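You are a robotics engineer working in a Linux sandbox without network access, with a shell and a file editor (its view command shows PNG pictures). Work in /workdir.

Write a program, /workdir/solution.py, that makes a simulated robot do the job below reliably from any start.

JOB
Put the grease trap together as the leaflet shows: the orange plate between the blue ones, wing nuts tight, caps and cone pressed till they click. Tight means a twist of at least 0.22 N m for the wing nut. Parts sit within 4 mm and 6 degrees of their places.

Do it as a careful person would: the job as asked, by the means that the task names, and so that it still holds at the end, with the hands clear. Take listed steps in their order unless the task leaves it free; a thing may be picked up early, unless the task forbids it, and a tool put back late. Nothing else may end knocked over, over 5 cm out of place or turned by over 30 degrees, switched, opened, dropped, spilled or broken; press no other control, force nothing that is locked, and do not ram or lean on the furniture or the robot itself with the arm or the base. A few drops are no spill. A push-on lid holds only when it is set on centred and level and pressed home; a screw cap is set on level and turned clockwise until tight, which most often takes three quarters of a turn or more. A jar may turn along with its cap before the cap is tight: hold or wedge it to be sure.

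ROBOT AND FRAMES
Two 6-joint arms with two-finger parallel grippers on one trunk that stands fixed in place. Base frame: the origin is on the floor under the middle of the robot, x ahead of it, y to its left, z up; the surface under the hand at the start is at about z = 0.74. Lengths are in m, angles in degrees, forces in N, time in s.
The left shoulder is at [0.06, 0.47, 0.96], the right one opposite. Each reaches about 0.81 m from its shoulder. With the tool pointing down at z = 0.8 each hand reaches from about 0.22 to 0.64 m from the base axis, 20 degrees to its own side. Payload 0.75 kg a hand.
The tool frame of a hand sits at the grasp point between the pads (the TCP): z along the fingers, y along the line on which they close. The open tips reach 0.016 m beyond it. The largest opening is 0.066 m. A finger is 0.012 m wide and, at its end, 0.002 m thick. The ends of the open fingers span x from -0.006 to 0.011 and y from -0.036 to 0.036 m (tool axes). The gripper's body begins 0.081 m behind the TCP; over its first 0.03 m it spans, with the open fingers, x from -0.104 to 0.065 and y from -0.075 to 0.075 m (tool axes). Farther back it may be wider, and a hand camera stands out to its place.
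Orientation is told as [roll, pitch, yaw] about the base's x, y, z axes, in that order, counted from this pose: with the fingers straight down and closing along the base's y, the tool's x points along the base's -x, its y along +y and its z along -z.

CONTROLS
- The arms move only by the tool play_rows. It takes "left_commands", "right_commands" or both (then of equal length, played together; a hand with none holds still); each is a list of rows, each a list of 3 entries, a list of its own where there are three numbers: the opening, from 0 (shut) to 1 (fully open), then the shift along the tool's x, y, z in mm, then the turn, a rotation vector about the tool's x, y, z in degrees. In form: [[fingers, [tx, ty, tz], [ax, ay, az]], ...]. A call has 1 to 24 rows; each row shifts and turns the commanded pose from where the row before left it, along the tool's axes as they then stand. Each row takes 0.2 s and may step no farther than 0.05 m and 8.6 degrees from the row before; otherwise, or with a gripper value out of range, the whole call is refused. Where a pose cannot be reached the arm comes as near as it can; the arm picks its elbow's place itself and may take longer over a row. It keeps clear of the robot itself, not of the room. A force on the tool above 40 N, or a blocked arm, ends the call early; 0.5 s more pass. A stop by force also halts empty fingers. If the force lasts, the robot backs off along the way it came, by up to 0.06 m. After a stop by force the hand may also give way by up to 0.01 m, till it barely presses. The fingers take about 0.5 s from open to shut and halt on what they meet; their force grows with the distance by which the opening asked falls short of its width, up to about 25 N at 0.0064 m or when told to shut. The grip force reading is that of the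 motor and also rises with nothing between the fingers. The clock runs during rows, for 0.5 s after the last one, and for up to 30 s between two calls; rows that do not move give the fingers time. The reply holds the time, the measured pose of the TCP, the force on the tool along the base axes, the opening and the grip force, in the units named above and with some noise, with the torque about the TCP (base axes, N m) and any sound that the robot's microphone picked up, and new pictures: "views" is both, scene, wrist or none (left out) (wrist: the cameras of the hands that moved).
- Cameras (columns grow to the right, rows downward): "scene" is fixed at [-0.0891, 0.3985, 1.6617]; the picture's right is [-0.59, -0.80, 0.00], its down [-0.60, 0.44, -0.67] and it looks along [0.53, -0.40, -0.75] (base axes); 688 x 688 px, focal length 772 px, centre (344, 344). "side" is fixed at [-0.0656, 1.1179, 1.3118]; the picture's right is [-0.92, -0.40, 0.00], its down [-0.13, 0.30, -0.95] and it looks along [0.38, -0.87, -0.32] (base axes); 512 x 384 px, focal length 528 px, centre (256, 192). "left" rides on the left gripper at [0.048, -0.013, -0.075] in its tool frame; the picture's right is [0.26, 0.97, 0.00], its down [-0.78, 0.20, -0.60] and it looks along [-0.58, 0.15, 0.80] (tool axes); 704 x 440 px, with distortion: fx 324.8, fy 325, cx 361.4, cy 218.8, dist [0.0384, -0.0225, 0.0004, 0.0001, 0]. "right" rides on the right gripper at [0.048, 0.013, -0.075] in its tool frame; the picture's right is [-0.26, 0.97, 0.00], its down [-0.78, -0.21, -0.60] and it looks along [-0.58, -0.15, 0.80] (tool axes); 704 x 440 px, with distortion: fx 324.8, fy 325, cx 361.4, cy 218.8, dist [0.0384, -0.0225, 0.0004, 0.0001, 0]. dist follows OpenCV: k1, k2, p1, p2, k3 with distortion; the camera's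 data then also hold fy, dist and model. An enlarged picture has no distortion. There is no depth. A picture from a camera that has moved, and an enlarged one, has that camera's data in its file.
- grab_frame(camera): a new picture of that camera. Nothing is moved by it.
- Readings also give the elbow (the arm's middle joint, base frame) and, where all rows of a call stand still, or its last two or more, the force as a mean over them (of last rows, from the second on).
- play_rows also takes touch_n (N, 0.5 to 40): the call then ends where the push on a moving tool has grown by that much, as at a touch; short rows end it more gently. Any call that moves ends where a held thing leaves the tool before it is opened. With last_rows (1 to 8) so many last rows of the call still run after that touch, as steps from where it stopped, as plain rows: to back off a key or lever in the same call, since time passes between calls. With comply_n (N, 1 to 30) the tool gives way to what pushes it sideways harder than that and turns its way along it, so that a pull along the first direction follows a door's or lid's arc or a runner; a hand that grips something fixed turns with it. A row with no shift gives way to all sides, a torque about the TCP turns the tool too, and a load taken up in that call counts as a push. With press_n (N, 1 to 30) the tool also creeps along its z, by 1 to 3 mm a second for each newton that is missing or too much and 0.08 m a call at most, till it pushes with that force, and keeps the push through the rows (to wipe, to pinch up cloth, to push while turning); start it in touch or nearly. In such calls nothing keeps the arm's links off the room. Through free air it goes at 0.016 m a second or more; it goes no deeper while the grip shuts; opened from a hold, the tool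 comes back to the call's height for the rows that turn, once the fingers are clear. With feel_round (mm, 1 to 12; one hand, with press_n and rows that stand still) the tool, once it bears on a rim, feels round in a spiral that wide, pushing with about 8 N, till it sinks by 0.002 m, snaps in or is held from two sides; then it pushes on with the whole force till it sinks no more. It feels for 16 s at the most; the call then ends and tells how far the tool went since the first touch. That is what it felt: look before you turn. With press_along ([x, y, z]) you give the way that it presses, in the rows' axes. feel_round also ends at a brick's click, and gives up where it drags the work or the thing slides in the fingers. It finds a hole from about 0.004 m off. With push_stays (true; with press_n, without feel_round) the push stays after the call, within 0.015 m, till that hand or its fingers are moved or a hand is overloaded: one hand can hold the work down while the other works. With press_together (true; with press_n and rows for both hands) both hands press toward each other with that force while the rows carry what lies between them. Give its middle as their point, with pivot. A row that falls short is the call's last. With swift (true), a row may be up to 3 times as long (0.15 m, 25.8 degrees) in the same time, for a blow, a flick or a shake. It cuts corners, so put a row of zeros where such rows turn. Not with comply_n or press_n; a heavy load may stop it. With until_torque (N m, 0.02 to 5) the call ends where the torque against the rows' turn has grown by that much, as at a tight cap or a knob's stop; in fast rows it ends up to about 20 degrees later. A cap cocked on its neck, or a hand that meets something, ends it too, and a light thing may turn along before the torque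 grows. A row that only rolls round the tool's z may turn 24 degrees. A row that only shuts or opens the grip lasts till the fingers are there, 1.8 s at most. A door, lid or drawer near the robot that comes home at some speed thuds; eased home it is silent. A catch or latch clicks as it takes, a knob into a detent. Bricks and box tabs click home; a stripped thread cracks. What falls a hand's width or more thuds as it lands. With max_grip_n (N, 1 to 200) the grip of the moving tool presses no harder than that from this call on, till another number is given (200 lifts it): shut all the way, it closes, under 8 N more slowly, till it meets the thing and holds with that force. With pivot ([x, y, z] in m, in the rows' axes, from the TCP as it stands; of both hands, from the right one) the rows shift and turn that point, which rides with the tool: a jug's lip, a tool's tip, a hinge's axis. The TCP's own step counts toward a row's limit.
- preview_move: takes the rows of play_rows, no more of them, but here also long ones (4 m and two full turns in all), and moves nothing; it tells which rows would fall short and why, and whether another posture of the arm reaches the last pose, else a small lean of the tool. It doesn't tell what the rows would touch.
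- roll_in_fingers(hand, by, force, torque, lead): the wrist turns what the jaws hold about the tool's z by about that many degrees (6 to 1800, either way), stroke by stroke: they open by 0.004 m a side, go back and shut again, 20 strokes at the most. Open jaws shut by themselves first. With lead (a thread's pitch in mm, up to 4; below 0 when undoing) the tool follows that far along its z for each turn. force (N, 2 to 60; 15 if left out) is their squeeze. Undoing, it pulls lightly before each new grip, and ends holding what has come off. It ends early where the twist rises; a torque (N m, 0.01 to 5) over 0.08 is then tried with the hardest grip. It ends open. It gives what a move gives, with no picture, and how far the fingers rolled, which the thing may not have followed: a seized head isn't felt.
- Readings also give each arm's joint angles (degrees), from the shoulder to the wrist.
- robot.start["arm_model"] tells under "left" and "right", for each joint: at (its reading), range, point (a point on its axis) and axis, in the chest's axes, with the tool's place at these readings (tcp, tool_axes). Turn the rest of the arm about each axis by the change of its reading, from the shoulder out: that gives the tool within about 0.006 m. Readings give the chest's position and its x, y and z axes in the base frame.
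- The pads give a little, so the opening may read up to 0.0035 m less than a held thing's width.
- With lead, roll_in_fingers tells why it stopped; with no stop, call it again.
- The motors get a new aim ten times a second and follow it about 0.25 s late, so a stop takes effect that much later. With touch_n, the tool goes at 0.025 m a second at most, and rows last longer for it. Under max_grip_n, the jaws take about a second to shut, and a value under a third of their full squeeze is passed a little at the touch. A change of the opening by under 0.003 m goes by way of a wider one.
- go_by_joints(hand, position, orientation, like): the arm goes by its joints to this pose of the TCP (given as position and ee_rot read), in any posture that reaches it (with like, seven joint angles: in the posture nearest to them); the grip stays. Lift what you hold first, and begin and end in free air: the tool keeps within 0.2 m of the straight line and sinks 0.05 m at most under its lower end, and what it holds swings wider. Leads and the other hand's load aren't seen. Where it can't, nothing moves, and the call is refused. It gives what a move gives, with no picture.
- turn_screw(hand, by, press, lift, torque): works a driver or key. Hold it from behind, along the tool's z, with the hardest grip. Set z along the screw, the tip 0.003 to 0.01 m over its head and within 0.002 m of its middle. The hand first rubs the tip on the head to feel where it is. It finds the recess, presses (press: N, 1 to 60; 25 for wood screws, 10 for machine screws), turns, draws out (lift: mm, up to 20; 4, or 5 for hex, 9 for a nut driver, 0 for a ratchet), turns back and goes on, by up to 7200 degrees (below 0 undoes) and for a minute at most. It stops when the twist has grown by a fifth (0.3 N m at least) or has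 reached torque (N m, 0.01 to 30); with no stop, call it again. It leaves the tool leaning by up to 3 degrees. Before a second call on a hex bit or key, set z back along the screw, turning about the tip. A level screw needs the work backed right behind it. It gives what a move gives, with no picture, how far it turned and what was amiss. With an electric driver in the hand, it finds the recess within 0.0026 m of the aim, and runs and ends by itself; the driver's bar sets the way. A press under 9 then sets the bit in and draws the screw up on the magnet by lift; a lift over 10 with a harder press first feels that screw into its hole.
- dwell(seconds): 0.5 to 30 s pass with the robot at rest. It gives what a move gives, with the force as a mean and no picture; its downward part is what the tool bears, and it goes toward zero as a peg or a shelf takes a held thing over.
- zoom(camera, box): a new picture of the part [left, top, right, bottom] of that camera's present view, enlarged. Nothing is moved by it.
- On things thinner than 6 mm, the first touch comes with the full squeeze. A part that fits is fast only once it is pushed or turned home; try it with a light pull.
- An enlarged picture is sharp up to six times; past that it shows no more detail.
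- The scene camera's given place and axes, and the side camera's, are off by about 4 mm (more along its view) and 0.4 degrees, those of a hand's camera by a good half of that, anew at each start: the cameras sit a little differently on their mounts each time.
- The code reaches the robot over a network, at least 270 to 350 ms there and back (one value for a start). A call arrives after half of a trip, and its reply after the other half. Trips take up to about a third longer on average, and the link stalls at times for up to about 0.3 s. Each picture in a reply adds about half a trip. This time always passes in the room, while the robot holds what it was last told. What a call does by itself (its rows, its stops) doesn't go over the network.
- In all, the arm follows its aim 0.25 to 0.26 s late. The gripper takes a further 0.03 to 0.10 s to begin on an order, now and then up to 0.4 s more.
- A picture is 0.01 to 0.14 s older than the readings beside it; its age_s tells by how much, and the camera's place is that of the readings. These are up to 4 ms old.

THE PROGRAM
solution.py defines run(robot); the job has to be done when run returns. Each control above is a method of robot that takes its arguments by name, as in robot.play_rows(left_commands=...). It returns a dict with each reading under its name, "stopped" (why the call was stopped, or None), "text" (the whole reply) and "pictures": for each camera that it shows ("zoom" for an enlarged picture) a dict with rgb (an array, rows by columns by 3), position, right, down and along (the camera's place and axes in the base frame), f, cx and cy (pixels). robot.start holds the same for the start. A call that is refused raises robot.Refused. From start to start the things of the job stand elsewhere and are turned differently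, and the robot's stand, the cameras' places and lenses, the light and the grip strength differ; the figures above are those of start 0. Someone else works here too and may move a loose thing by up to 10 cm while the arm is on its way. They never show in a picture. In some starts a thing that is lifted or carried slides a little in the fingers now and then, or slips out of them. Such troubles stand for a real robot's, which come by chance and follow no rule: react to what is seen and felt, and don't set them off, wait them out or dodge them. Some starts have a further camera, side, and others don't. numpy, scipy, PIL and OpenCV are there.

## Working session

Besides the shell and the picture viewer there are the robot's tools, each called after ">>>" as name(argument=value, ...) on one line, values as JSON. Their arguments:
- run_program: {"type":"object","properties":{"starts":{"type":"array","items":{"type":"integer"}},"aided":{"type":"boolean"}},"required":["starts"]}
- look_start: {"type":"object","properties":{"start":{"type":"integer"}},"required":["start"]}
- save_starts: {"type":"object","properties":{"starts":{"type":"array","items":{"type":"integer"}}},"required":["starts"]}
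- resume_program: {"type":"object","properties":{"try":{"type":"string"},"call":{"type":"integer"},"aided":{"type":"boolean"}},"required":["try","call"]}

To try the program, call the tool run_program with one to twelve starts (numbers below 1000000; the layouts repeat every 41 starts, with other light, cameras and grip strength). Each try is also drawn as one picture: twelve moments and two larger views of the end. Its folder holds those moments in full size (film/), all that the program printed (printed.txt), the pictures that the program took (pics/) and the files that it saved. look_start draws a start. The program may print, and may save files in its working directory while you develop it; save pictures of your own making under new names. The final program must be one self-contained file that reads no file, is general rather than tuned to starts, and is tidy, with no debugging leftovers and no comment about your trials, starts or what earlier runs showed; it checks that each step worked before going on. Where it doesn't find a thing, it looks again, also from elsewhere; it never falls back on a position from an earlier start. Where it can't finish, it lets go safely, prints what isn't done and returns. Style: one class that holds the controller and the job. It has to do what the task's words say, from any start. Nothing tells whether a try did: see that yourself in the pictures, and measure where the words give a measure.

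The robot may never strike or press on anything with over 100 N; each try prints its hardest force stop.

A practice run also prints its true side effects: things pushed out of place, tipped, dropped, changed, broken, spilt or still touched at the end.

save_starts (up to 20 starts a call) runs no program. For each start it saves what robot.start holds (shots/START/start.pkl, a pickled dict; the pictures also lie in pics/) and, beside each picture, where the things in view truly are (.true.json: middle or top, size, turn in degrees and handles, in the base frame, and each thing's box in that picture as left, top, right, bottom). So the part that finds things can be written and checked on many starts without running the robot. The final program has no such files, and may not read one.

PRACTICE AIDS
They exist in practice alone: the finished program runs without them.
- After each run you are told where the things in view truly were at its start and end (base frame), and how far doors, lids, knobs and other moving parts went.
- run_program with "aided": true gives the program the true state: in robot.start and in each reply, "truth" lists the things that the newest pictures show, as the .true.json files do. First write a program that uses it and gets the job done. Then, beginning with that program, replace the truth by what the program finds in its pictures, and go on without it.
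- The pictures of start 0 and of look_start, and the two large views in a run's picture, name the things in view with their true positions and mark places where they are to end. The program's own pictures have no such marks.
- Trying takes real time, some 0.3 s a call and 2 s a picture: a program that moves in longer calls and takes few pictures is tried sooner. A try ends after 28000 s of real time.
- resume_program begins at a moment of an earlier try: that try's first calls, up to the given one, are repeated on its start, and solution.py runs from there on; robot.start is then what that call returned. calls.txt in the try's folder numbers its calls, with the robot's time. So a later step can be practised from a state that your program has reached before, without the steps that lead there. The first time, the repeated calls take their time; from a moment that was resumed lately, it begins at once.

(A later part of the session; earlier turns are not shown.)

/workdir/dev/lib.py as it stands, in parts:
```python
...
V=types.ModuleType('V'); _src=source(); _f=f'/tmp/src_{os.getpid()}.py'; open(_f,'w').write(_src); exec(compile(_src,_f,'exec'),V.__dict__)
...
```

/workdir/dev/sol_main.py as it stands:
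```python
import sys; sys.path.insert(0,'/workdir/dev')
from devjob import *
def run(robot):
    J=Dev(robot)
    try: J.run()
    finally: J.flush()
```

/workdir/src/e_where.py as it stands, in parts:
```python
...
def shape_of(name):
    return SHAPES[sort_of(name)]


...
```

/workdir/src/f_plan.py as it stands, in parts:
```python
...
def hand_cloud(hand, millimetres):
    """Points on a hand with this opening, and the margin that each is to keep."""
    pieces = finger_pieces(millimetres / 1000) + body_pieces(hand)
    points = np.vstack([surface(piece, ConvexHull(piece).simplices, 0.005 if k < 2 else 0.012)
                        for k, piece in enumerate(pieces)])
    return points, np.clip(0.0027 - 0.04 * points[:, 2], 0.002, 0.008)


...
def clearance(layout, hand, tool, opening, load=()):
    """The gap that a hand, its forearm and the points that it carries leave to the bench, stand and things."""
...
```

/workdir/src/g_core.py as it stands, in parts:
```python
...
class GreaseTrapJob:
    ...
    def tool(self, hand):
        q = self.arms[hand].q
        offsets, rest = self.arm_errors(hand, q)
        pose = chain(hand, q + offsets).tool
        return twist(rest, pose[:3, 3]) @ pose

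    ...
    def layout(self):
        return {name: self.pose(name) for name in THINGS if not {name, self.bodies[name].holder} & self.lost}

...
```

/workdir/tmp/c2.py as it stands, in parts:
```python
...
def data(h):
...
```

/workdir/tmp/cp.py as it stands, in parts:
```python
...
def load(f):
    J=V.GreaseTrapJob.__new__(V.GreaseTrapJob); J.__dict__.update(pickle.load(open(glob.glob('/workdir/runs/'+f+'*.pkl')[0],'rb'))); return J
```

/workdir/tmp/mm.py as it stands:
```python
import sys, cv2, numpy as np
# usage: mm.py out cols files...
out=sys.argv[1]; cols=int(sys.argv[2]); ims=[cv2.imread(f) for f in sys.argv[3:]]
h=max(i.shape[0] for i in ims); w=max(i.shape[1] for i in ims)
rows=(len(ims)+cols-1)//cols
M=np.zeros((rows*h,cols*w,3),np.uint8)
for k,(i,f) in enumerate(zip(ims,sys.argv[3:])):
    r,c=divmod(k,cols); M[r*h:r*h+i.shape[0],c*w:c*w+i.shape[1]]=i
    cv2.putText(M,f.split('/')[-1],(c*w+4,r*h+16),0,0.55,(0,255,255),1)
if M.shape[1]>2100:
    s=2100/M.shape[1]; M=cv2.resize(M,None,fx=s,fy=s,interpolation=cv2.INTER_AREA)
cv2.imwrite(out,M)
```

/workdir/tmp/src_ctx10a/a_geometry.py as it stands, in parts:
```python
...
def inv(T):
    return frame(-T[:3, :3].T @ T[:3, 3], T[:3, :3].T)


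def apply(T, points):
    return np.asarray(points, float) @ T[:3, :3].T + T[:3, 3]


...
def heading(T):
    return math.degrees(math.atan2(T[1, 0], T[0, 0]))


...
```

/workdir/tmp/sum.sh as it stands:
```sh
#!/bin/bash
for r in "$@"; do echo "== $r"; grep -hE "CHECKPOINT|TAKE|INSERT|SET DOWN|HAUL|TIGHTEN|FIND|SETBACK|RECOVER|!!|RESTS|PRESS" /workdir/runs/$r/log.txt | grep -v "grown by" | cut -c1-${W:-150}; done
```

View /workdir/runs/036_start67/film.png

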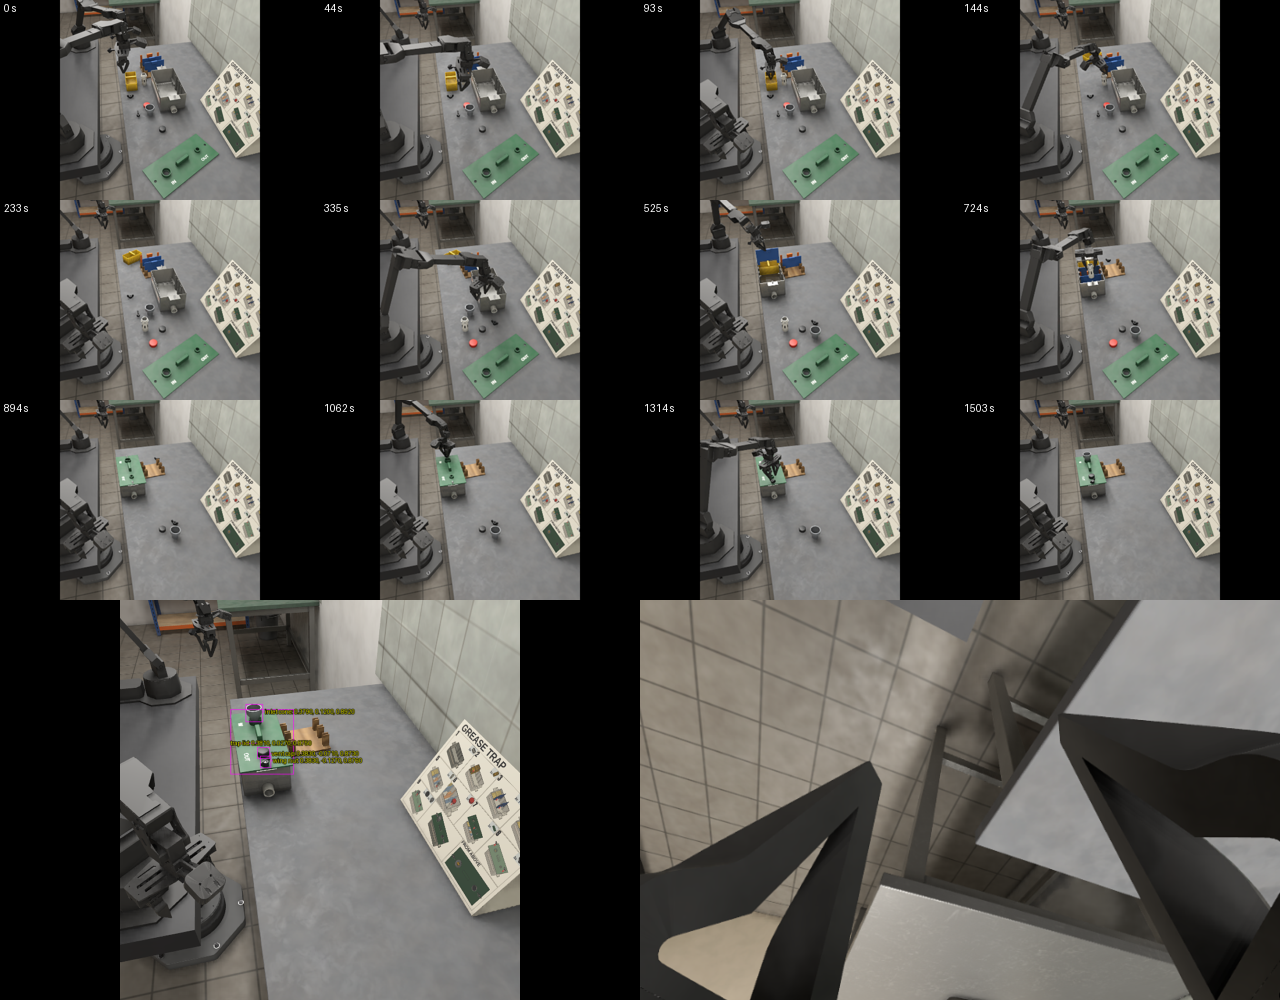

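```bash
cd /workdir; cp solution.py tmp/solution_v1.py; ls runs/036_start67 | head; cat runs/036_start67/printed.txt; head -c 1500 runs/036_start67/calls.txt; echo; tail -c 1500 runs/036_start67/calls.txt; ls runs/036_start67/pics | wc -l; du -sh runs; df -h . | tail -1
```

```text
calls.txt
film
film.png
pics
printed.txt
solution.py
Setback: not where it was: nut in
The grease trap is put together.
1 0.2 s zoom
2 0.8 s zoom
3 2.2 s go_by_joints
4 7.9 s play_rows
5 10.1 s play_rows
6 11.2 s go_by_joints
7 16.9 s play_rows
8 19.9 s play_rows
9 20.3 s zoom
10 23.3 s zoom
11 26.6 s zoom
12 28.4 s zoom
13 29.8 s zoom
14 30.8 s zoom
15 31.9 s zoom
16 32.7 s zoom
17 34.4 s zoom
18 36.3 s zoom
19 36.9 s zoom
20 37.8 s zoom
21 43.8 s play_rows
22 47.6 s play_rows
23 48.0 s zoom
24 48.8 s zoom
25 49.5 s zoom
26 55.6 s play_rows
27 58.7 s play_rows
28 59.0 s zoom
29 64.8 s play_rows
30 65.1 s zoom
31 65.8 s zoom
32 72.1 s play_rows
33 77.8 s play_rows
34 79.3 s play_rows
35 79.6 s zoom
36 83.0 s play_rows
37 83.4 s zoom
38 85.4 s play_rows
39 87.1 s play_rows
40 88.3 s play_rows
41 89.6 s play_rows
42 90.8 s play_rows
43 92.1 s play_rows
44 93.3 s play_rows
45 95.5 s play_rows
46 95.8 s zoom
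47 102.0 s play_rows
48 105.7 s play_rows
49 106.0 s zoom
50 107.7 s play_rows
51 109.2 s play_rows
52 110.4 s play_rows
53 111.8 s play_rows
54 113.1 s play_rows
55 114.3 s play_rows
56 116.8 s play_rows
57 118.7 s play_rows
58 119.0 s zoom
59 124.6 s play_rows
60 130.3 s play_rows
61 136.0 s play_rows
62 139.4 s play_rows
63 139.9 s zoom
64 141.7 s play_rows
65 142.9 s play_rows
66 144.2 s play_rows
67 145.4 s play_rows
68 146.7 s play_rows
69 148.5 s play_rows
70 149.8 s play_rows
71 151.1 s play_rows
72 152.3 s play_rows
73 153.6 s play_rows
74 155.6 s play_rows
75 156.0 s zoom
76 162.3 s play_rows
77 167.9 s play_rows
78 171.6 s play_rows
79 171.9 s zoom
80 173.6 s play_rows
81 175.0 s pl
ows
688 1391.3 s play_rows
689 1393.1 s play_rows
690 1395.0 s play_rows
691 1397.0 s play_rows
692 1397.4 s zoom
693 1403.7 s play_rows
694 1407.8 s play_rows
695 1408.1 s zoom
696 1410.0 s play_rows
697 1411.2 s play_rows
698 1412.5 s play_rows
699 1412.8 s zoom
700 1413.5 s zoom
701 1415.1 s play_rows
702 1416.4 s play_rows
703 1417.6 s play_rows
704 1418.8 s play_rows
705 1420.2 s play_rows
706 1421.5 s play_rows
707 1422.7 s play_rows
708 1424.0 s play_rows
709 1425.2 s play_rows
710 1426.5 s play_rows
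711 1427.8 s play_rows
712 1429.0 s play_rows
713 1430.2 s play_rows
714 1431.5 s play_rows
715 1432.7 s play_rows
716 1433.9 s play_rows
717 1435.4 s play_rows
718 1437.9 s play_rows
719 1439.7 s play_rows
720 1445.8 s play_rows
721 1448.0 s play_rows
722 1448.3 s zoom
723 1450.4 s play_rows
724 1452.1 s play_rows
725 1453.3 s play_rows
726 1455.1 s play_rows
727 1457.3 s play_rows
728 1457.6 s zoom
729 1463.7 s play_rows
730 1465.8 s play_rows
731 1466.2 s zoom
732 1467.8 s play_rows
733 1468.2 s zoom
734 1469.0 s zoom
735 1470.5 s play_rows
736 1471.9 s play_rows
737 1473.1 s play_rows
738 1474.4 s play_rows
739 1475.6 s play_rows
740 1476.9 s play_rows
741 1478.2 s play_rows
742 1479.4 s play_rows
743 1480.7 s play_rows
744 1482.0 s play_rows
745 1483.2 s play_rows
746 1484.5 s play_rows
747 1485.9 s play_rows
748 1487.4 s play_rows
749 1488.6 s play_rows
750 1489.8 s play_rows
751 1491.7 s play_rows
752 1493.5 s play_rows
753 1499.4 s play_rows
754 1502.6 s play_rows
296
4.5G	runs
/dev/vda        252G  6.4G   75G   8% /
```

```bash
cd /workdir && cp dev/sol_main.py solution.py
```

```text
(no output)
```

>>> run_program(starts=[68,69,70,71])

```text
start 68: the program ran to its end; ended at 1450 s after 741 calls; force stops 0; side effects: none; picture: runs/037_start68/film.png
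truly, at the start (base frame, m): baffle plate middle [0.681, 0.292, 0.801], turned -80.0 degrees; weir plate middle [0.672, 0.347, 0.801], turned -80.0 degrees; baffle plate middle [0.691, 0.238, 0.801], turned -80.0 degrees; scrap basket middle [0.354, 0.101, 0.774], turned -101.0 degrees; standpipe middle [0.482, 0.256, 0.782], turned -13.0 degrees; trap lid middle [0.488, -0.465, 0.756], turned -116.0 degrees; pipe cap middle [0.404, -0.042, 0.748], turned 105.0 degrees; wing nut middle [0.336, -0.013, 0.752], turned 162.0 degrees; wing nut middle [0.309, -0.138, 0.752], turned -89.0 degrees; inlet cone middle [0.397, -0.167, 0.768], turned 130.0 degrees; vent cap middle [0.403, -0.242, 0.749], turned 107.0 degrees; grease trap tank middle [0.535, -0.05, 0.808], turned -90.0 degrees
truly, at the end (base frame, m): baffle plate middle [0.374, -0.034, 0.801], turned -90.0 degrees; weir plate middle [0.374, 0.016, 0.801], turned -90.0 degrees; baffle plate middle [0.374, 0.066, 0.801], turned -90.0 degrees; scrap basket middle [0.374, 0.117, 0.818], turned -90.0 degrees; standpipe middle [0.374, -0.077, 0.79], turned -46.0 degrees; trap lid middle [0.374, 0.021, 0.875], turned -90.0 degrees; pipe cap middle [0.374, -0.077, 0.83], turned 7.0 degrees; wing nut middle [0.372, 0.173, 0.876], turned 107.0 degrees; wing nut middle [0.374, -0.131, 0.876], turned -178.0 degrees; inlet cone middle [0.373, 0.114, 0.892], turned -29.0 degrees; vent cap middle [0.374, -0.077, 0.873], turned 129.0 degrees
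Setback: the move was stopped: stopped in row 9 (left hand): the held thing left the tool; the commanded pose is now the measured one
Setback: not where it was: nut in
The grease trap is put together.

start 69: the program ran to its end; ended at 441 s after 228 calls; force stops 17, the hardest at 64 N; side effects: none; picture: runs/037_start69/film.png
truly, at the start (base frame, m): baffle plate middle [0.614, 0.226, 0.801], turned -80.0 degrees; weir plate middle [0.605, 0.28, 0.801], turned -80.0 degrees; baffle plate middle [0.624, 0.172, 0.801], turned -80.0 degrees; scrap basket middle [0.41, 0.221, 0.774], turned 167.0 degrees; standpipe middle [0.317, 0.045, 0.782], turned 110.0 degrees; trap lid middle [0.46, -0.464, 0.756], turned -154.0 degrees; pipe cap middle [0.411, -0.05, 0.748], turned 81.0 degrees; wing nut middle [0.415, 0.036, 0.752], turned -125.0 degrees; wing nut middle [0.301, -0.103, 0.752], turned -144.0 degrees; inlet cone middle [0.402, -0.163, 0.768], turned 81.0 degrees; vent cap middle [0.307, -0.161, 0.749], turned -72.0 degrees; grease trap tank middle [0.535, -0.05, 0.808], turned -90.0 degrees; slotted drying block middle [0.614, 0.226, 0.767], turned -80.0 degrees
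truly, at the end (base frame, m): baffle plate middle [0.614, 0.226, 0.801], turned -80.0 degrees; weir plate middle [0.605, 0.28, 0.801], turned -80.0 degrees; baffle plate middle [0.624, 0.172, 0.801], turned -80.0 degrees; scrap basket middle [0.391, 0.302, 0.774], turned 91.0 degrees; standpipe middle [0.374, -0.285, 0.782], turned 78.0 degrees; trap lid middle [0.46, -0.464, 0.756], turned -154.0 degrees; pipe cap middle [0.493, -0.291, 0.748], turned -124.0 degrees; wing nut middle [0.415, 0.036, 0.752], turned -125.0 degrees; wing nut middle [0.301, -0.103, 0.752], turned -144.0 degrees; inlet cone middle [0.426, -0.209, 0.768], turned 81.0 degrees; vent cap middle [0.307, -0.161, 0.749], turned -72.0 degrees
the tool passed its limit at 40 N (the readings are from after the stop); the commanded pose is now the measured one
Setback: the move was stopped: stopped in row 6 (left hand): the force on the tool passed its limit at 50 N (the readings are from after the stop); the commanded pose is now the measured one
Setback: the move was stopped: stopped in row 6 (left hand): the force on the tool passed its limit at 41 N (the readings are from after the stop); the commanded pose is now the measured one
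Setback: the move was stopped: stopped in row 6 (left hand): the force on the tool passed its limit at 46 N (the readings are from after the stop); the commanded pose is now the measured one
Setback: the move was stopped: stopped in row 6 (left hand): the force on the tool passed its limit at 47 N (the readings are from after the stop); the commanded pose is now the measured one
Setback: the move was stopped: stopped in row 6 (left hand): the force on the tool passed its limit at 64 N (the readings are from after the stop); the commanded pose is now the measured one
Setback: the move was stopped: stopped in row 6 (left hand): the force on the tool passed its limit at 47 N (the readings are from after the stop); the commanded pose is now the measured one
Setback: the move was stopped: stopped in row 6 (left hand): the force on the tool passed its limit at 51 N (the readings are from after the stop); the commanded pose is now the measured one
Setback: the move was stopped: stopped in row 5 (left hand): the force on the tool passed its limit at 40 N (the readings are from after the stop); the commanded pose is now the measured one
Setback: the move was stopped: stopped in row 6 (left hand): the force on the tool passed its limit at 46 N (the readings are from after the stop); the commanded pose is now the measured one
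Setback: the move was stopped: stopped in row 6 (left hand): the force on the tool passed its limit at 46 N (the readings are from after the stop); the commanded pose is now the measured one
Setback: the move was stopped: stopped in row 6 (left hand): the force on the tool passed its limit at 46 N (the readings are from after the stop); the commanded pose is now the measured one
Setback: the move was stopped: stopped in row 6 (left hand): the force on the tool passed its limit at 62 N (the readings are from after the stop); the commanded pose is now the measured one
Not done: basket, baffle in, baffle out, weir, pipe, cap, lid, nut in, nut out, cone, vent

start 70: the program ran to its end; ended at 1456 s after 737 calls; force stops 0; side effects: none; picture: runs/037_start70/film.png
truly, at the start (base frame, m): baffle plate middle [0.637, 0.337, 0.801], turned -100.0 degrees; weir plate middle [0.646, 0.391, 0.801], turned -100.0 degrees; baffle plate middle [0.628, 0.282, 0.801], turned -100.0 degrees; scrap basket middle [0.397, 0.083, 0.774], turned 68.0 degrees; standpipe middle [0.456, 0.342, 0.782], turned 87.0 degrees; trap lid middle [0.52, -0.44, 0.756], turned -35.0 degrees; pipe cap middle [0.458, -0.065, 0.748], turned 104.0 degrees; wing nut middle [0.376, -0.025, 0.752], turned -73.0 degrees; wing nut middle [0.351, -0.168, 0.752], turned -85.0 degrees; inlet cone middle [0.453, -0.147, 0.768], turned 76.0 degrees; vent cap middle [0.541, -0.221, 0.749], turned -19.0 degrees; grease trap tank middle [0.585, 0.0, 0.808], turned -90.0 degrees
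truly, at the end (base frame, m): baffle plate middle [0.378, -0.033, 0.801], turned -88.0 degrees; weir plate middle [0.376, 0.017, 0.801], turned -88.0 degrees; baffle plate middle [0.373, 0.067, 0.801], turned -88.0 degrees; scrap basket middle [0.373, 0.117, 0.818], turned 91.0 degrees; standpipe middle [0.377, -0.076, 0.79], turned -43.0 degrees; trap lid middle [0.376, 0.024, 0.875], turned -88.0 degrees; pipe cap middle [0.377, -0.076, 0.83], turned -49.0 degrees; wing nut middle [0.37, 0.174, 0.876], turned -87.0 degrees; wing nut middle [0.379, -0.13, 0.876], turned -162.0 degrees; inlet cone middle [0.373, 0.117, 0.892], turned 7.0 degrees; vent cap middle [0.379, -0.074, 0.873], turned 11.0 degrees
Setback: not where it was: cap
The grease trap is put together.

start 71: the program ran to its end; ended at 1471 s after 738 calls; force stops 0; side effects: none; picture: runs/037_start71/film.png
truly, at the start (base frame, m): baffle plate middle [0.639, 0.265, 0.801], turned -96.0 degrees; weir plate middle [0.645, 0.32, 0.801], turned -96.0 degrees; baffle plate middle [0.633, 0.21, 0.801], turned -96.0 degrees; scrap basket middle [0.358, 0.094, 0.774], turned 133.0 degrees; standpipe middle [0.449, 0.298, 0.782], turned 31.0 degrees; trap lid middle [0.466, -0.426, 0.756], turned 3.0 degrees; pipe cap middle [0.378, -0.039, 0.748], turned 108.0 degrees; wing nut middle [0.309, -0.023, 0.752], turned -89.0 degrees; wing nut middle [0.323, -0.201, 0.752], turned -59.0 degrees; inlet cone middle [0.411, -0.172, 0.768], turned 96.0 degrees; vent cap middle [0.529, -0.272, 0.749], turned 123.0 degrees; grease trap tank middle [0.535, -0.05, 0.808], turned -90.0 degrees
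truly, at the end (base frame, m): baffle plate middle [0.384, -0.035, 0.801], turned -90.0 degrees; weir plate middle [0.386, 0.013, 0.801], turned -90.0 degrees; baffle plate middle [0.386, 0.064, 0.801], turned -90.0 degrees; scrap basket middle [0.387, 0.113, 0.818], turned 90.0 degrees; standpipe middle [0.384, -0.079, 0.79], turned 13.0 degrees; trap lid middle [0.385, 0.021, 0.875], turned -91.0 degrees; pipe cap middle [0.384, -0.079, 0.83], turned -3.0 degrees; wing nut middle [0.386, 0.171, 0.876], turned -48.0 degrees; wing nut middle [0.384, -0.133, 0.876], turned 13.0 degrees; inlet cone middle [0.386, 0.114, 0.892], turned -60.0 degrees; vent cap middle [0.384, -0.077, 0.873], turned 154.0 degrees
Setback: not where it was: cap
Setback: the nut in has slid in the fingers
The grease trap is put together.
```

```bash
cd /workdir; W=200 bash tmp/sum.sh 037_start69 | head -60
```

```text
== 037_start69
[2 t0 r5] FIND {'tank', 'nut out', 'cone', 'baffle in', 'baffle out', 'vent', 'pipe', 'weir', 'rack', 'lid', 'basket', 'cap', 'nut in'}
[23 t39 r74] FIND bench [[-0.283, -0.696], [0.075, 0.65]]
[24 t42 r77] CHECKPOINT surveyed
[24 t42 r77] TAKE basket left tilt 0 cost 0.1
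[31 t54 r100] SET DOWN basket left [0.37 0.3  0.74]
[43 t74 r133] TAKE pipe right tilt 10 cost 0.1
[55 t103 r168] SET DOWN pipe right [ 0.37 -0.28  0.74]
[68 t126 r205] TAKE cap right tilt 20 cost 0.9
[71 t137 r220] SETBACK not where it was: cone
[72 t139 r222] CHECKPOINT setback
[72 t139 r222] RECOVER
[76 t145 r230] FIND {'cone'}
[81 t158 r250] TAKE cap right tilt 20 cost 0.9
[90 t182 r280] SET DOWN cap right [ 0.49 -0.28  0.74]
[105 t214 r343] TAKE nut in left tilt 28 cost 3.5
[108 t229 r358]   !! play_rows stopped in row 4 (left hand): the force on the tool passed its limit at 40 N (the readings are from after the stop); the commanded pose is now the measured one {}
[108 t229 r358] SETBACK the move was stopped: stopped in row 4 (left hand): the force on the tool passed its limit at 40 N (the readings are from after the stop); the commanded pose is now the measure
[109 t230 r360] CHECKPOINT setback
[109 t230 r360] RECOVER
[114 t238 r371] TAKE nut in left tilt 28 cost 3.5
[115 t242 r375]   !! play_rows stopped in row 8 (left hand): the force on the tool passed its limit at 44 N (the readings are from after the stop); the commanded pose is now the measured one {}
[115 t242 r375] SETBACK the move was stopped: stopped in row 8 (left hand): the force on the tool passed its limit at 44 N (the readings are from after the stop); the commanded pose is now the measure
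[116 t243 r378] CHECKPOINT setback
[116 t243 r378] RECOVER
[121 t251 r389] TAKE nut in left tilt 28 cost 3.5
[122 t254 r393]   !! play_rows stopped in row 6 (left hand): the force on the tool passed its limit at 47 N (the readings are from after the stop); the commanded pose is now the measured one {}
[122 t254 r393] SETBACK the move was stopped: stopped in row 6 (left hand): the force on the tool passed its limit at 47 N (the readings are from after the stop); the commanded pose is now the measure
[123 t256 r396] CHECKPOINT setback
[123 t256 r396] RECOVER
[128 t263 r407] TAKE nut in left tilt 28 cost 3.5
[129 t267 r410]   !! play_rows stopped in row 6 (left hand): the force on the tool passed its limit at 44 N (the readings are from after the stop); the commanded pose is now the measured one {}
[129 t267 r410] SETBACK the move was stopped: stopped in row 6 (left hand): the force on the tool passed its limit at 44 N (the readings are from after the stop); the commanded pose is now the measure
[130 t268 r412] CHECKPOINT setback
[130 t268 r412] RECOVER
[135 t275 r422] TAKE nut in left tilt 28 cost 3.5
[136 t279 r426]   !! play_rows stopped in row 5 (left hand): the force on the tool passed its limit at 40 N (the readings are from after the stop); the commanded pose is now the measured one {}
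[136 t279 r426] SETBACK the move was stopped: stopped in row 5 (left hand): the force on the tool passed its limit at 40 N (the readings are from after the stop); the commanded pose is now the measure
[137 t280 r427] CHECKPOINT setback
[137 t280 r427] RECOVER
[142 t288 r437] TAKE nut in left tilt 28 cost 3.5
[143 t291 r440]   !! play_rows stopped in row 6 (left hand): the force on the tool passed its limit at 50 N (the readings are from after the stop); the commanded pose is now the measured one {}
[143 t291 r440] SETBACK the move was stopped: stopped in row 6 (left hand): the force on the tool passed its limit at 50 N (the readings are from after the stop); the commanded pose is now the measure
[144 t292 r443] CHECKPOINT setback
[144 t292 r443] RECOVER
[149 t300 r453] TAKE nut in left tilt 28 cost 3.5
[150 t303 r457]   !! play_rows stopped in row 6 (left hand): the force on the tool passed its limit at 41 N (the readings are from after the stop); the commanded pose is now the measured one {}
[150 t303 r457] SETBACK the move was stopped: stopped in row 6 (left hand): the force on the tool passed its limit at 41 N (the readings are from after the stop); the commanded pose is now the measure
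[151 t304 r458] CHECKPOINT setback
[151 t304 r458] RECOVER
[156 t312 r469] TAKE nut in left tilt 28 cost 3.5
[157 t315 r473]   !! play_rows stopped in row 6 (left hand): the force on the tool passed its limit at 46 N (the readings are from after the stop); the commanded pose is now the measured one {}
[157 t315 r473] SETBACK the move was stopped: stopped in row 6 (left hand): the force on the tool passed its limit at 46 N (the readings are from after the stop); the commanded pose is now the measure
[158 t317 r475] CHECKPOINT setback
[158 t317 r475] RECOVER
[163 t324 r484] TAKE nut in left tilt 28 cost 3.5
[164 t328 r488]   !! play_rows stopped in row 6 (left hand): the force on the tool passed its limit at 47 N (the readings are from after the stop); the commanded pose is now the measured one {}
[164 t328 r488] SETBACK the move was stopped: stopped in row 6 (left hand): the force on the tool passed its limit at 47 N (the readings are from after the stop); the commanded pose is now the measure
[165 t329 r490] CHECKPOINT setback
[165 t329 r490] RECOVER
```

View /workdir/runs/037_start69/film.png

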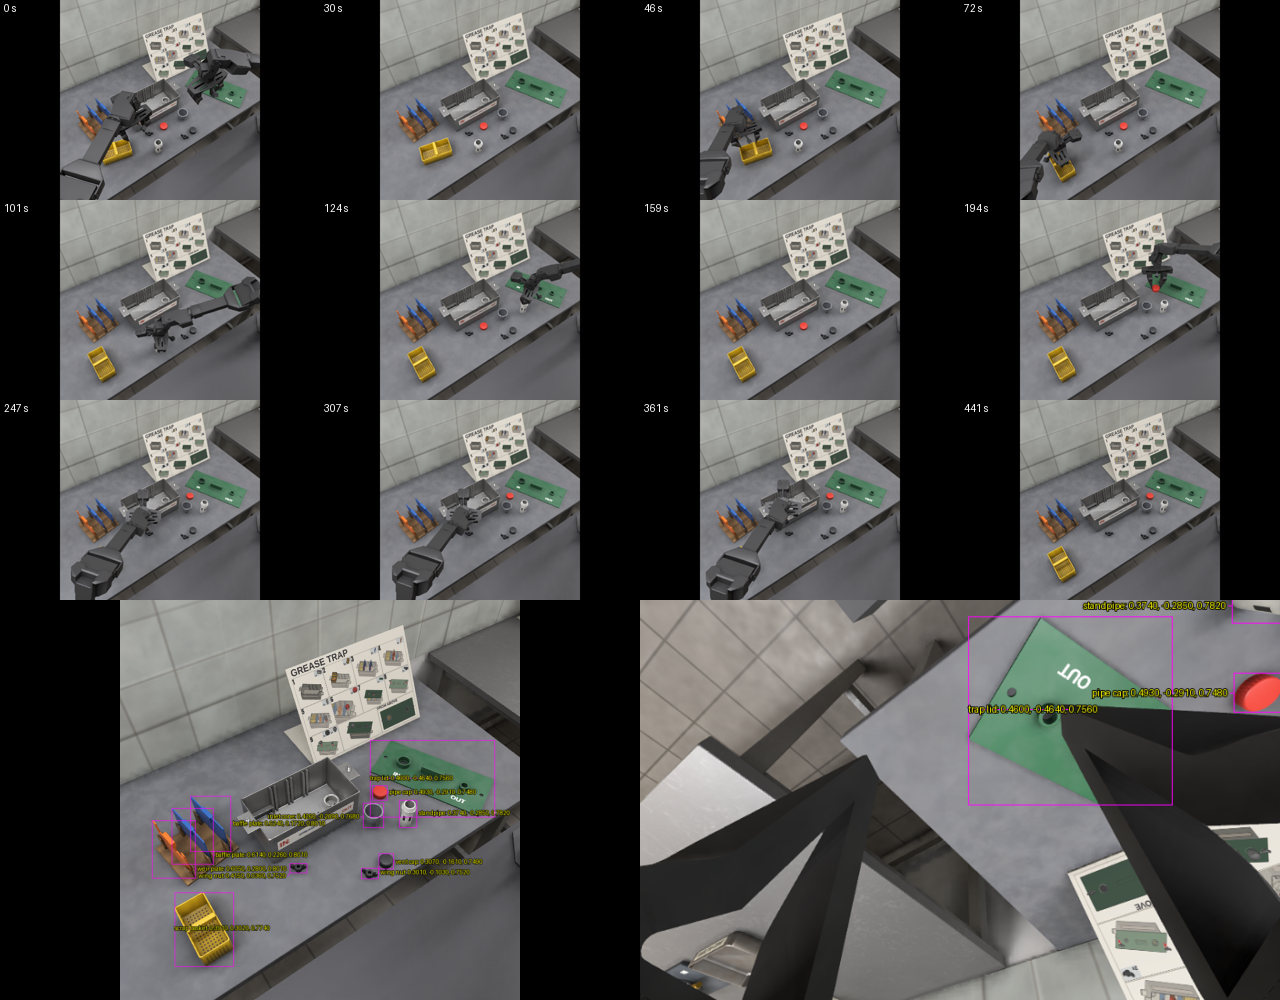

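```bash
cd /workdir && grep -n "TAKE nut in" runs/037_start69/log.txt | head -3; awk '/^\[10[3-9] |^\[11[0-6] /' runs/037_start69/log.txt | cut -c1-230; ls runs/037_start69/film; ls runs/037_start69 | grep cp_ | head; cat tmp/cp.py
```

```text
187:[105 t214 r343] TAKE nut in left tilt 28 cost 3.5
197:[114 t238 r371] TAKE nut in left tilt 28 cost 3.5
206:[121 t251 r389] TAKE nut in left tilt 28 cost 3.5
[103 t212 r337]  drive r  4 to [ 0.5  -0.29  0.78] miss [-0.02 -0.84 -2.23] [-0.1 -0.2 -0.1] F [ 9.8  1.7 -5.4] op 49.0 
[104 t214 r339]  drive r  3 to [ 0.5  -0.29  0.8 ] miss [-3.06 -1.67 -1.36] [-0.   0.6  0. ] F [ 1.5  0.7 -6.2] op 66.1 {'rest': 2}
[105 t214 r341] picture v032_right.jpg
[105 t214 r341]    tank       ok  m0.73 n66 s14 step [-2.28 -2.28  2.72] [ 0.44 -0.07  0.46] 
[105 t214 r341]    lid        BAD m0.81 n383 s78 step [ 0.32  3.21 -1.28] [-0.71 -0.65  0.21] 
[105 t214 r341]    cap        ok  m0.90 n104 s18 step [-0.17 -0.48 -2.77] [-0.   -0.43 -0.16] 
[105 t214 r343] TAKE nut in left tilt 28 cost 3.5
[106 t221 r349]  drive r 18 to [ 0.25 -0.54  1.02] miss [-2.54 -1.23  2.1 ] [ 0.7 -0.8  0.3] F [ 5.2 -2.1  0.9] op 66.1 {'rest': 2}
[108 t229 r358]   !! play_rows stopped in row 4 (left hand): the force on the tool passed its limit at 40 N (the readings are from after the stop); the commanded pose is now the measured one {}
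[108 t229 r358] SETBACK the move was stopped: stopped in row 4 (left hand): the force on the tool passed its limit at 40 N (the readings are from after the stop); the commanded pose is now the measured one
[109 t230 r360] CHECKPOINT setback
[109 t230 r360] RECOVER
[111 t233 r362]  drive l  1 to [0.43 0.06 0.86] miss [ 0.51  0.41 -0.2 ] [ 0.1 -0.1 -0.1] F [-1.2 -1.7 -0.2] op 65.6 {'free': False}
[112 t234 r363]  opening 73.6 [65.6]
[113 t236 r367]  drive l  5 to [0.43 0.06 0.89] miss [-0.65  1.4  -7.69] [ 0.6  0.5 -0.1] F [ 0.5 -1.5 -5.4] op 65.6 
[114 t238 r370]  drive l  4 to [0.43 0.06 0.92] miss [ 1.06  0.41 -0.91] [0.2 0.2 0. ] F [ 1.1 -0.9 -5.3] op 65.6 {'rest': 2}
[114 t238 r371] TAKE nut in left tilt 28 cost 3.5
[115 t242 r375]   !! play_rows stopped in row 8 (left hand): the force on the tool passed its limit at 44 N (the readings are from after the stop); the commanded pose is now the measured one {}
[115 t242 r375] SETBACK the move was stopped: stopped in row 8 (left hand): the force on the tool passed its limit at 44 N (the readings are from after the stop); the commanded pose is now the measured one
[116 t243 r378] CHECKPOINT setback
[116 t243 r378] RECOVER
00_0s.png
01_30s.png
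02_46s.png
03_72s.png
04_101s.png
05_124s.png
06_159s.png
07_194s.png
08_247s.png
09_307s.png
10_361s.png
11_441s.png
cp_109_t230.2_setback.json
cp_109_t230.2_setback.pkl
cp_116_t243.2_setback.json
cp_116_t243.2_setback.pkl
cp_123_t255.5_setback.json
cp_123_t255.5_setback.pkl
cp_130_t267.9_setback.json
cp_130_t267.9_setback.pkl
cp_137_t280.1_setback.json
cp_137_t280.1_setback.pkl
import sys; sys.path.insert(0,'/workdir/dev'); sys.path.insert(0,'/workdir/tmp')
from lib import *
import lays
def load(f):
    J=V.GreaseTrapJob.__new__(V.GreaseTrapJob); J.__dict__.update(pickle.load(open(glob.glob('/workdir/runs/'+f+'*.pkl')[0],'rb'))); return J
```

```bash
cd /workdir && export OMP_NUM_THREADS=1 && python tmp/mm.py tmp/m.png 2 runs/037_start69/film/08_247s.png runs/037_start69/film/10_361s.png; cat > tmp/t69.py <<'E'
from cp import *
for c in ('cp_109_','cp_116_','cp_123_','cp_130_'):
    J=load('037_start69/'+c); a=J.arms['left']; T=J.tool('left'); L=J.layout()
    print(T[:3,3].round(3),T[:3,2].round(2),T[:3,0].round(2),'q',a.q.round(0),'load',a.load)
    print('  clearance',{n:round(V.clearance({n:L[n]},'left',T,.066)*1000,1) for n in L if V.clearance({n:L[n]},'left',T,.066)<.029})
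    pts,m=V.hand_cloud('left',66); P=V.apply(T,pts); sh=V.shape_of('tank'); d,i=sh.tree.query(V.apply(V.inv(L['tank']),P)); k=d.argmin()
    print('  nearest hand pt',pts[k]*1000,'tank pt',sh.tree.data[i[k]]*1000,d[k]*1000)
    loc=V.apply(V.inv(T)@L['tank'],sh.tree.data); 
    near=loc[np.linalg.norm(loc-[0,0,-.09],axis=1)<.12]
    print('  tank pts in tool frame highest z',near[np.argsort(near[:,2])[:3]]*1000)
print({n:(P[:3,3].round(3),round(V.heading(P))) for n,P in L.items()})
E
cd tmp && python t69.py
```

```text
[0.43 0.06 0.86] [ 0.4  -0.23 -0.89] [-0.75  0.48 -0.46] q [-52.  34.  87.  18.  34. -27.] load [ 0.9  -1.7  -2.   -0.12  0.    0.02]
  clearance {'tank': np.float64(7.0)}
  nearest hand pt [-1.3 33.  16.5] tank pt [-130.31  -74.87  110.9 ] 9.087106869135813
  tank pts in tool frame highest z [[-12.82  40.42  13.63]
 [-11.15  38.8   14.13]
 [-11.1   38.79  14.22]]
[0.41 0.04 0.89] [ 0.42 -0.28 -0.86] [-0.71  0.48 -0.51] q [-54.  31.  87.  19.  33. -28.] load [ 0.9  -1.7   1.1   0.25  0.16  0.16]
  clearance {'tank': np.float64(25.1)}
  nearest hand pt [-1.3 33.  16.5] tank pt [-112.63  -74.9   117.06] 27.13281081411751
  tank pts in tool frame highest z []
[0.41 0.04 0.89] [ 0.43 -0.29 -0.86] [-0.71  0.48 -0.51] q [-54.  31.  87.  19.  33. -28.] load [ 0.1  -1.9   2.2   0.22  0.16  0.2 ]
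  clearance {'tank': np.float64(24.8)}
  nearest hand pt [-1.3 33.  16.5] tank pt [-109.35  -74.9   117.02] 26.86489249012811
  tank pts in tool frame highest z []
[0.41 0.04 0.89] [ 0.43 -0.29 -0.86] [-0.71  0.48 -0.52] q [-54.  31.  87.  19.  33. -28.] load [ 0.1  -1.7   0.7   0.19  0.18  0.18]
  clearance {'tank': np.float64(24.9)}
  nearest hand pt [-1.3 33.  16.5] tank pt [-107.54  -74.9   117.08] 26.966984862293963
  tank pts in tool frame highest z []
{'tank': (array([ 0.53, -0.05,  0.74]), -90), 'rack': (array([0.61, 0.23, 0.74]), -80), 'lid': (array([ 0.46, -0.46,  0.74]), -154), 'basket': (array([0.38, 0.29, 0.74]), -90), 'baffle in': (array([0.62, 0.18, 0.75]), -80), 'baffle out': (array([0.61, 0.23, 0.75]), -80), 'weir': (array([0.6 , 0.28, 0.75]), -80), 'cone': (array([ 0.43, -0.2 ,  0.74]), 135), 'cap': (array([ 0.49, -0.28,  0.74]), -61), 'pipe': (array([ 0.37, -0.28,  0.74]), 120), 'vent': (array([ 0.31, -0.16,  0.74]), 130), 'nut in': (array([0.41, 0.04, 0.74]), -125), 'nut out': (array([ 0.3 , -0.1 ,  0.74]), -144)}
```

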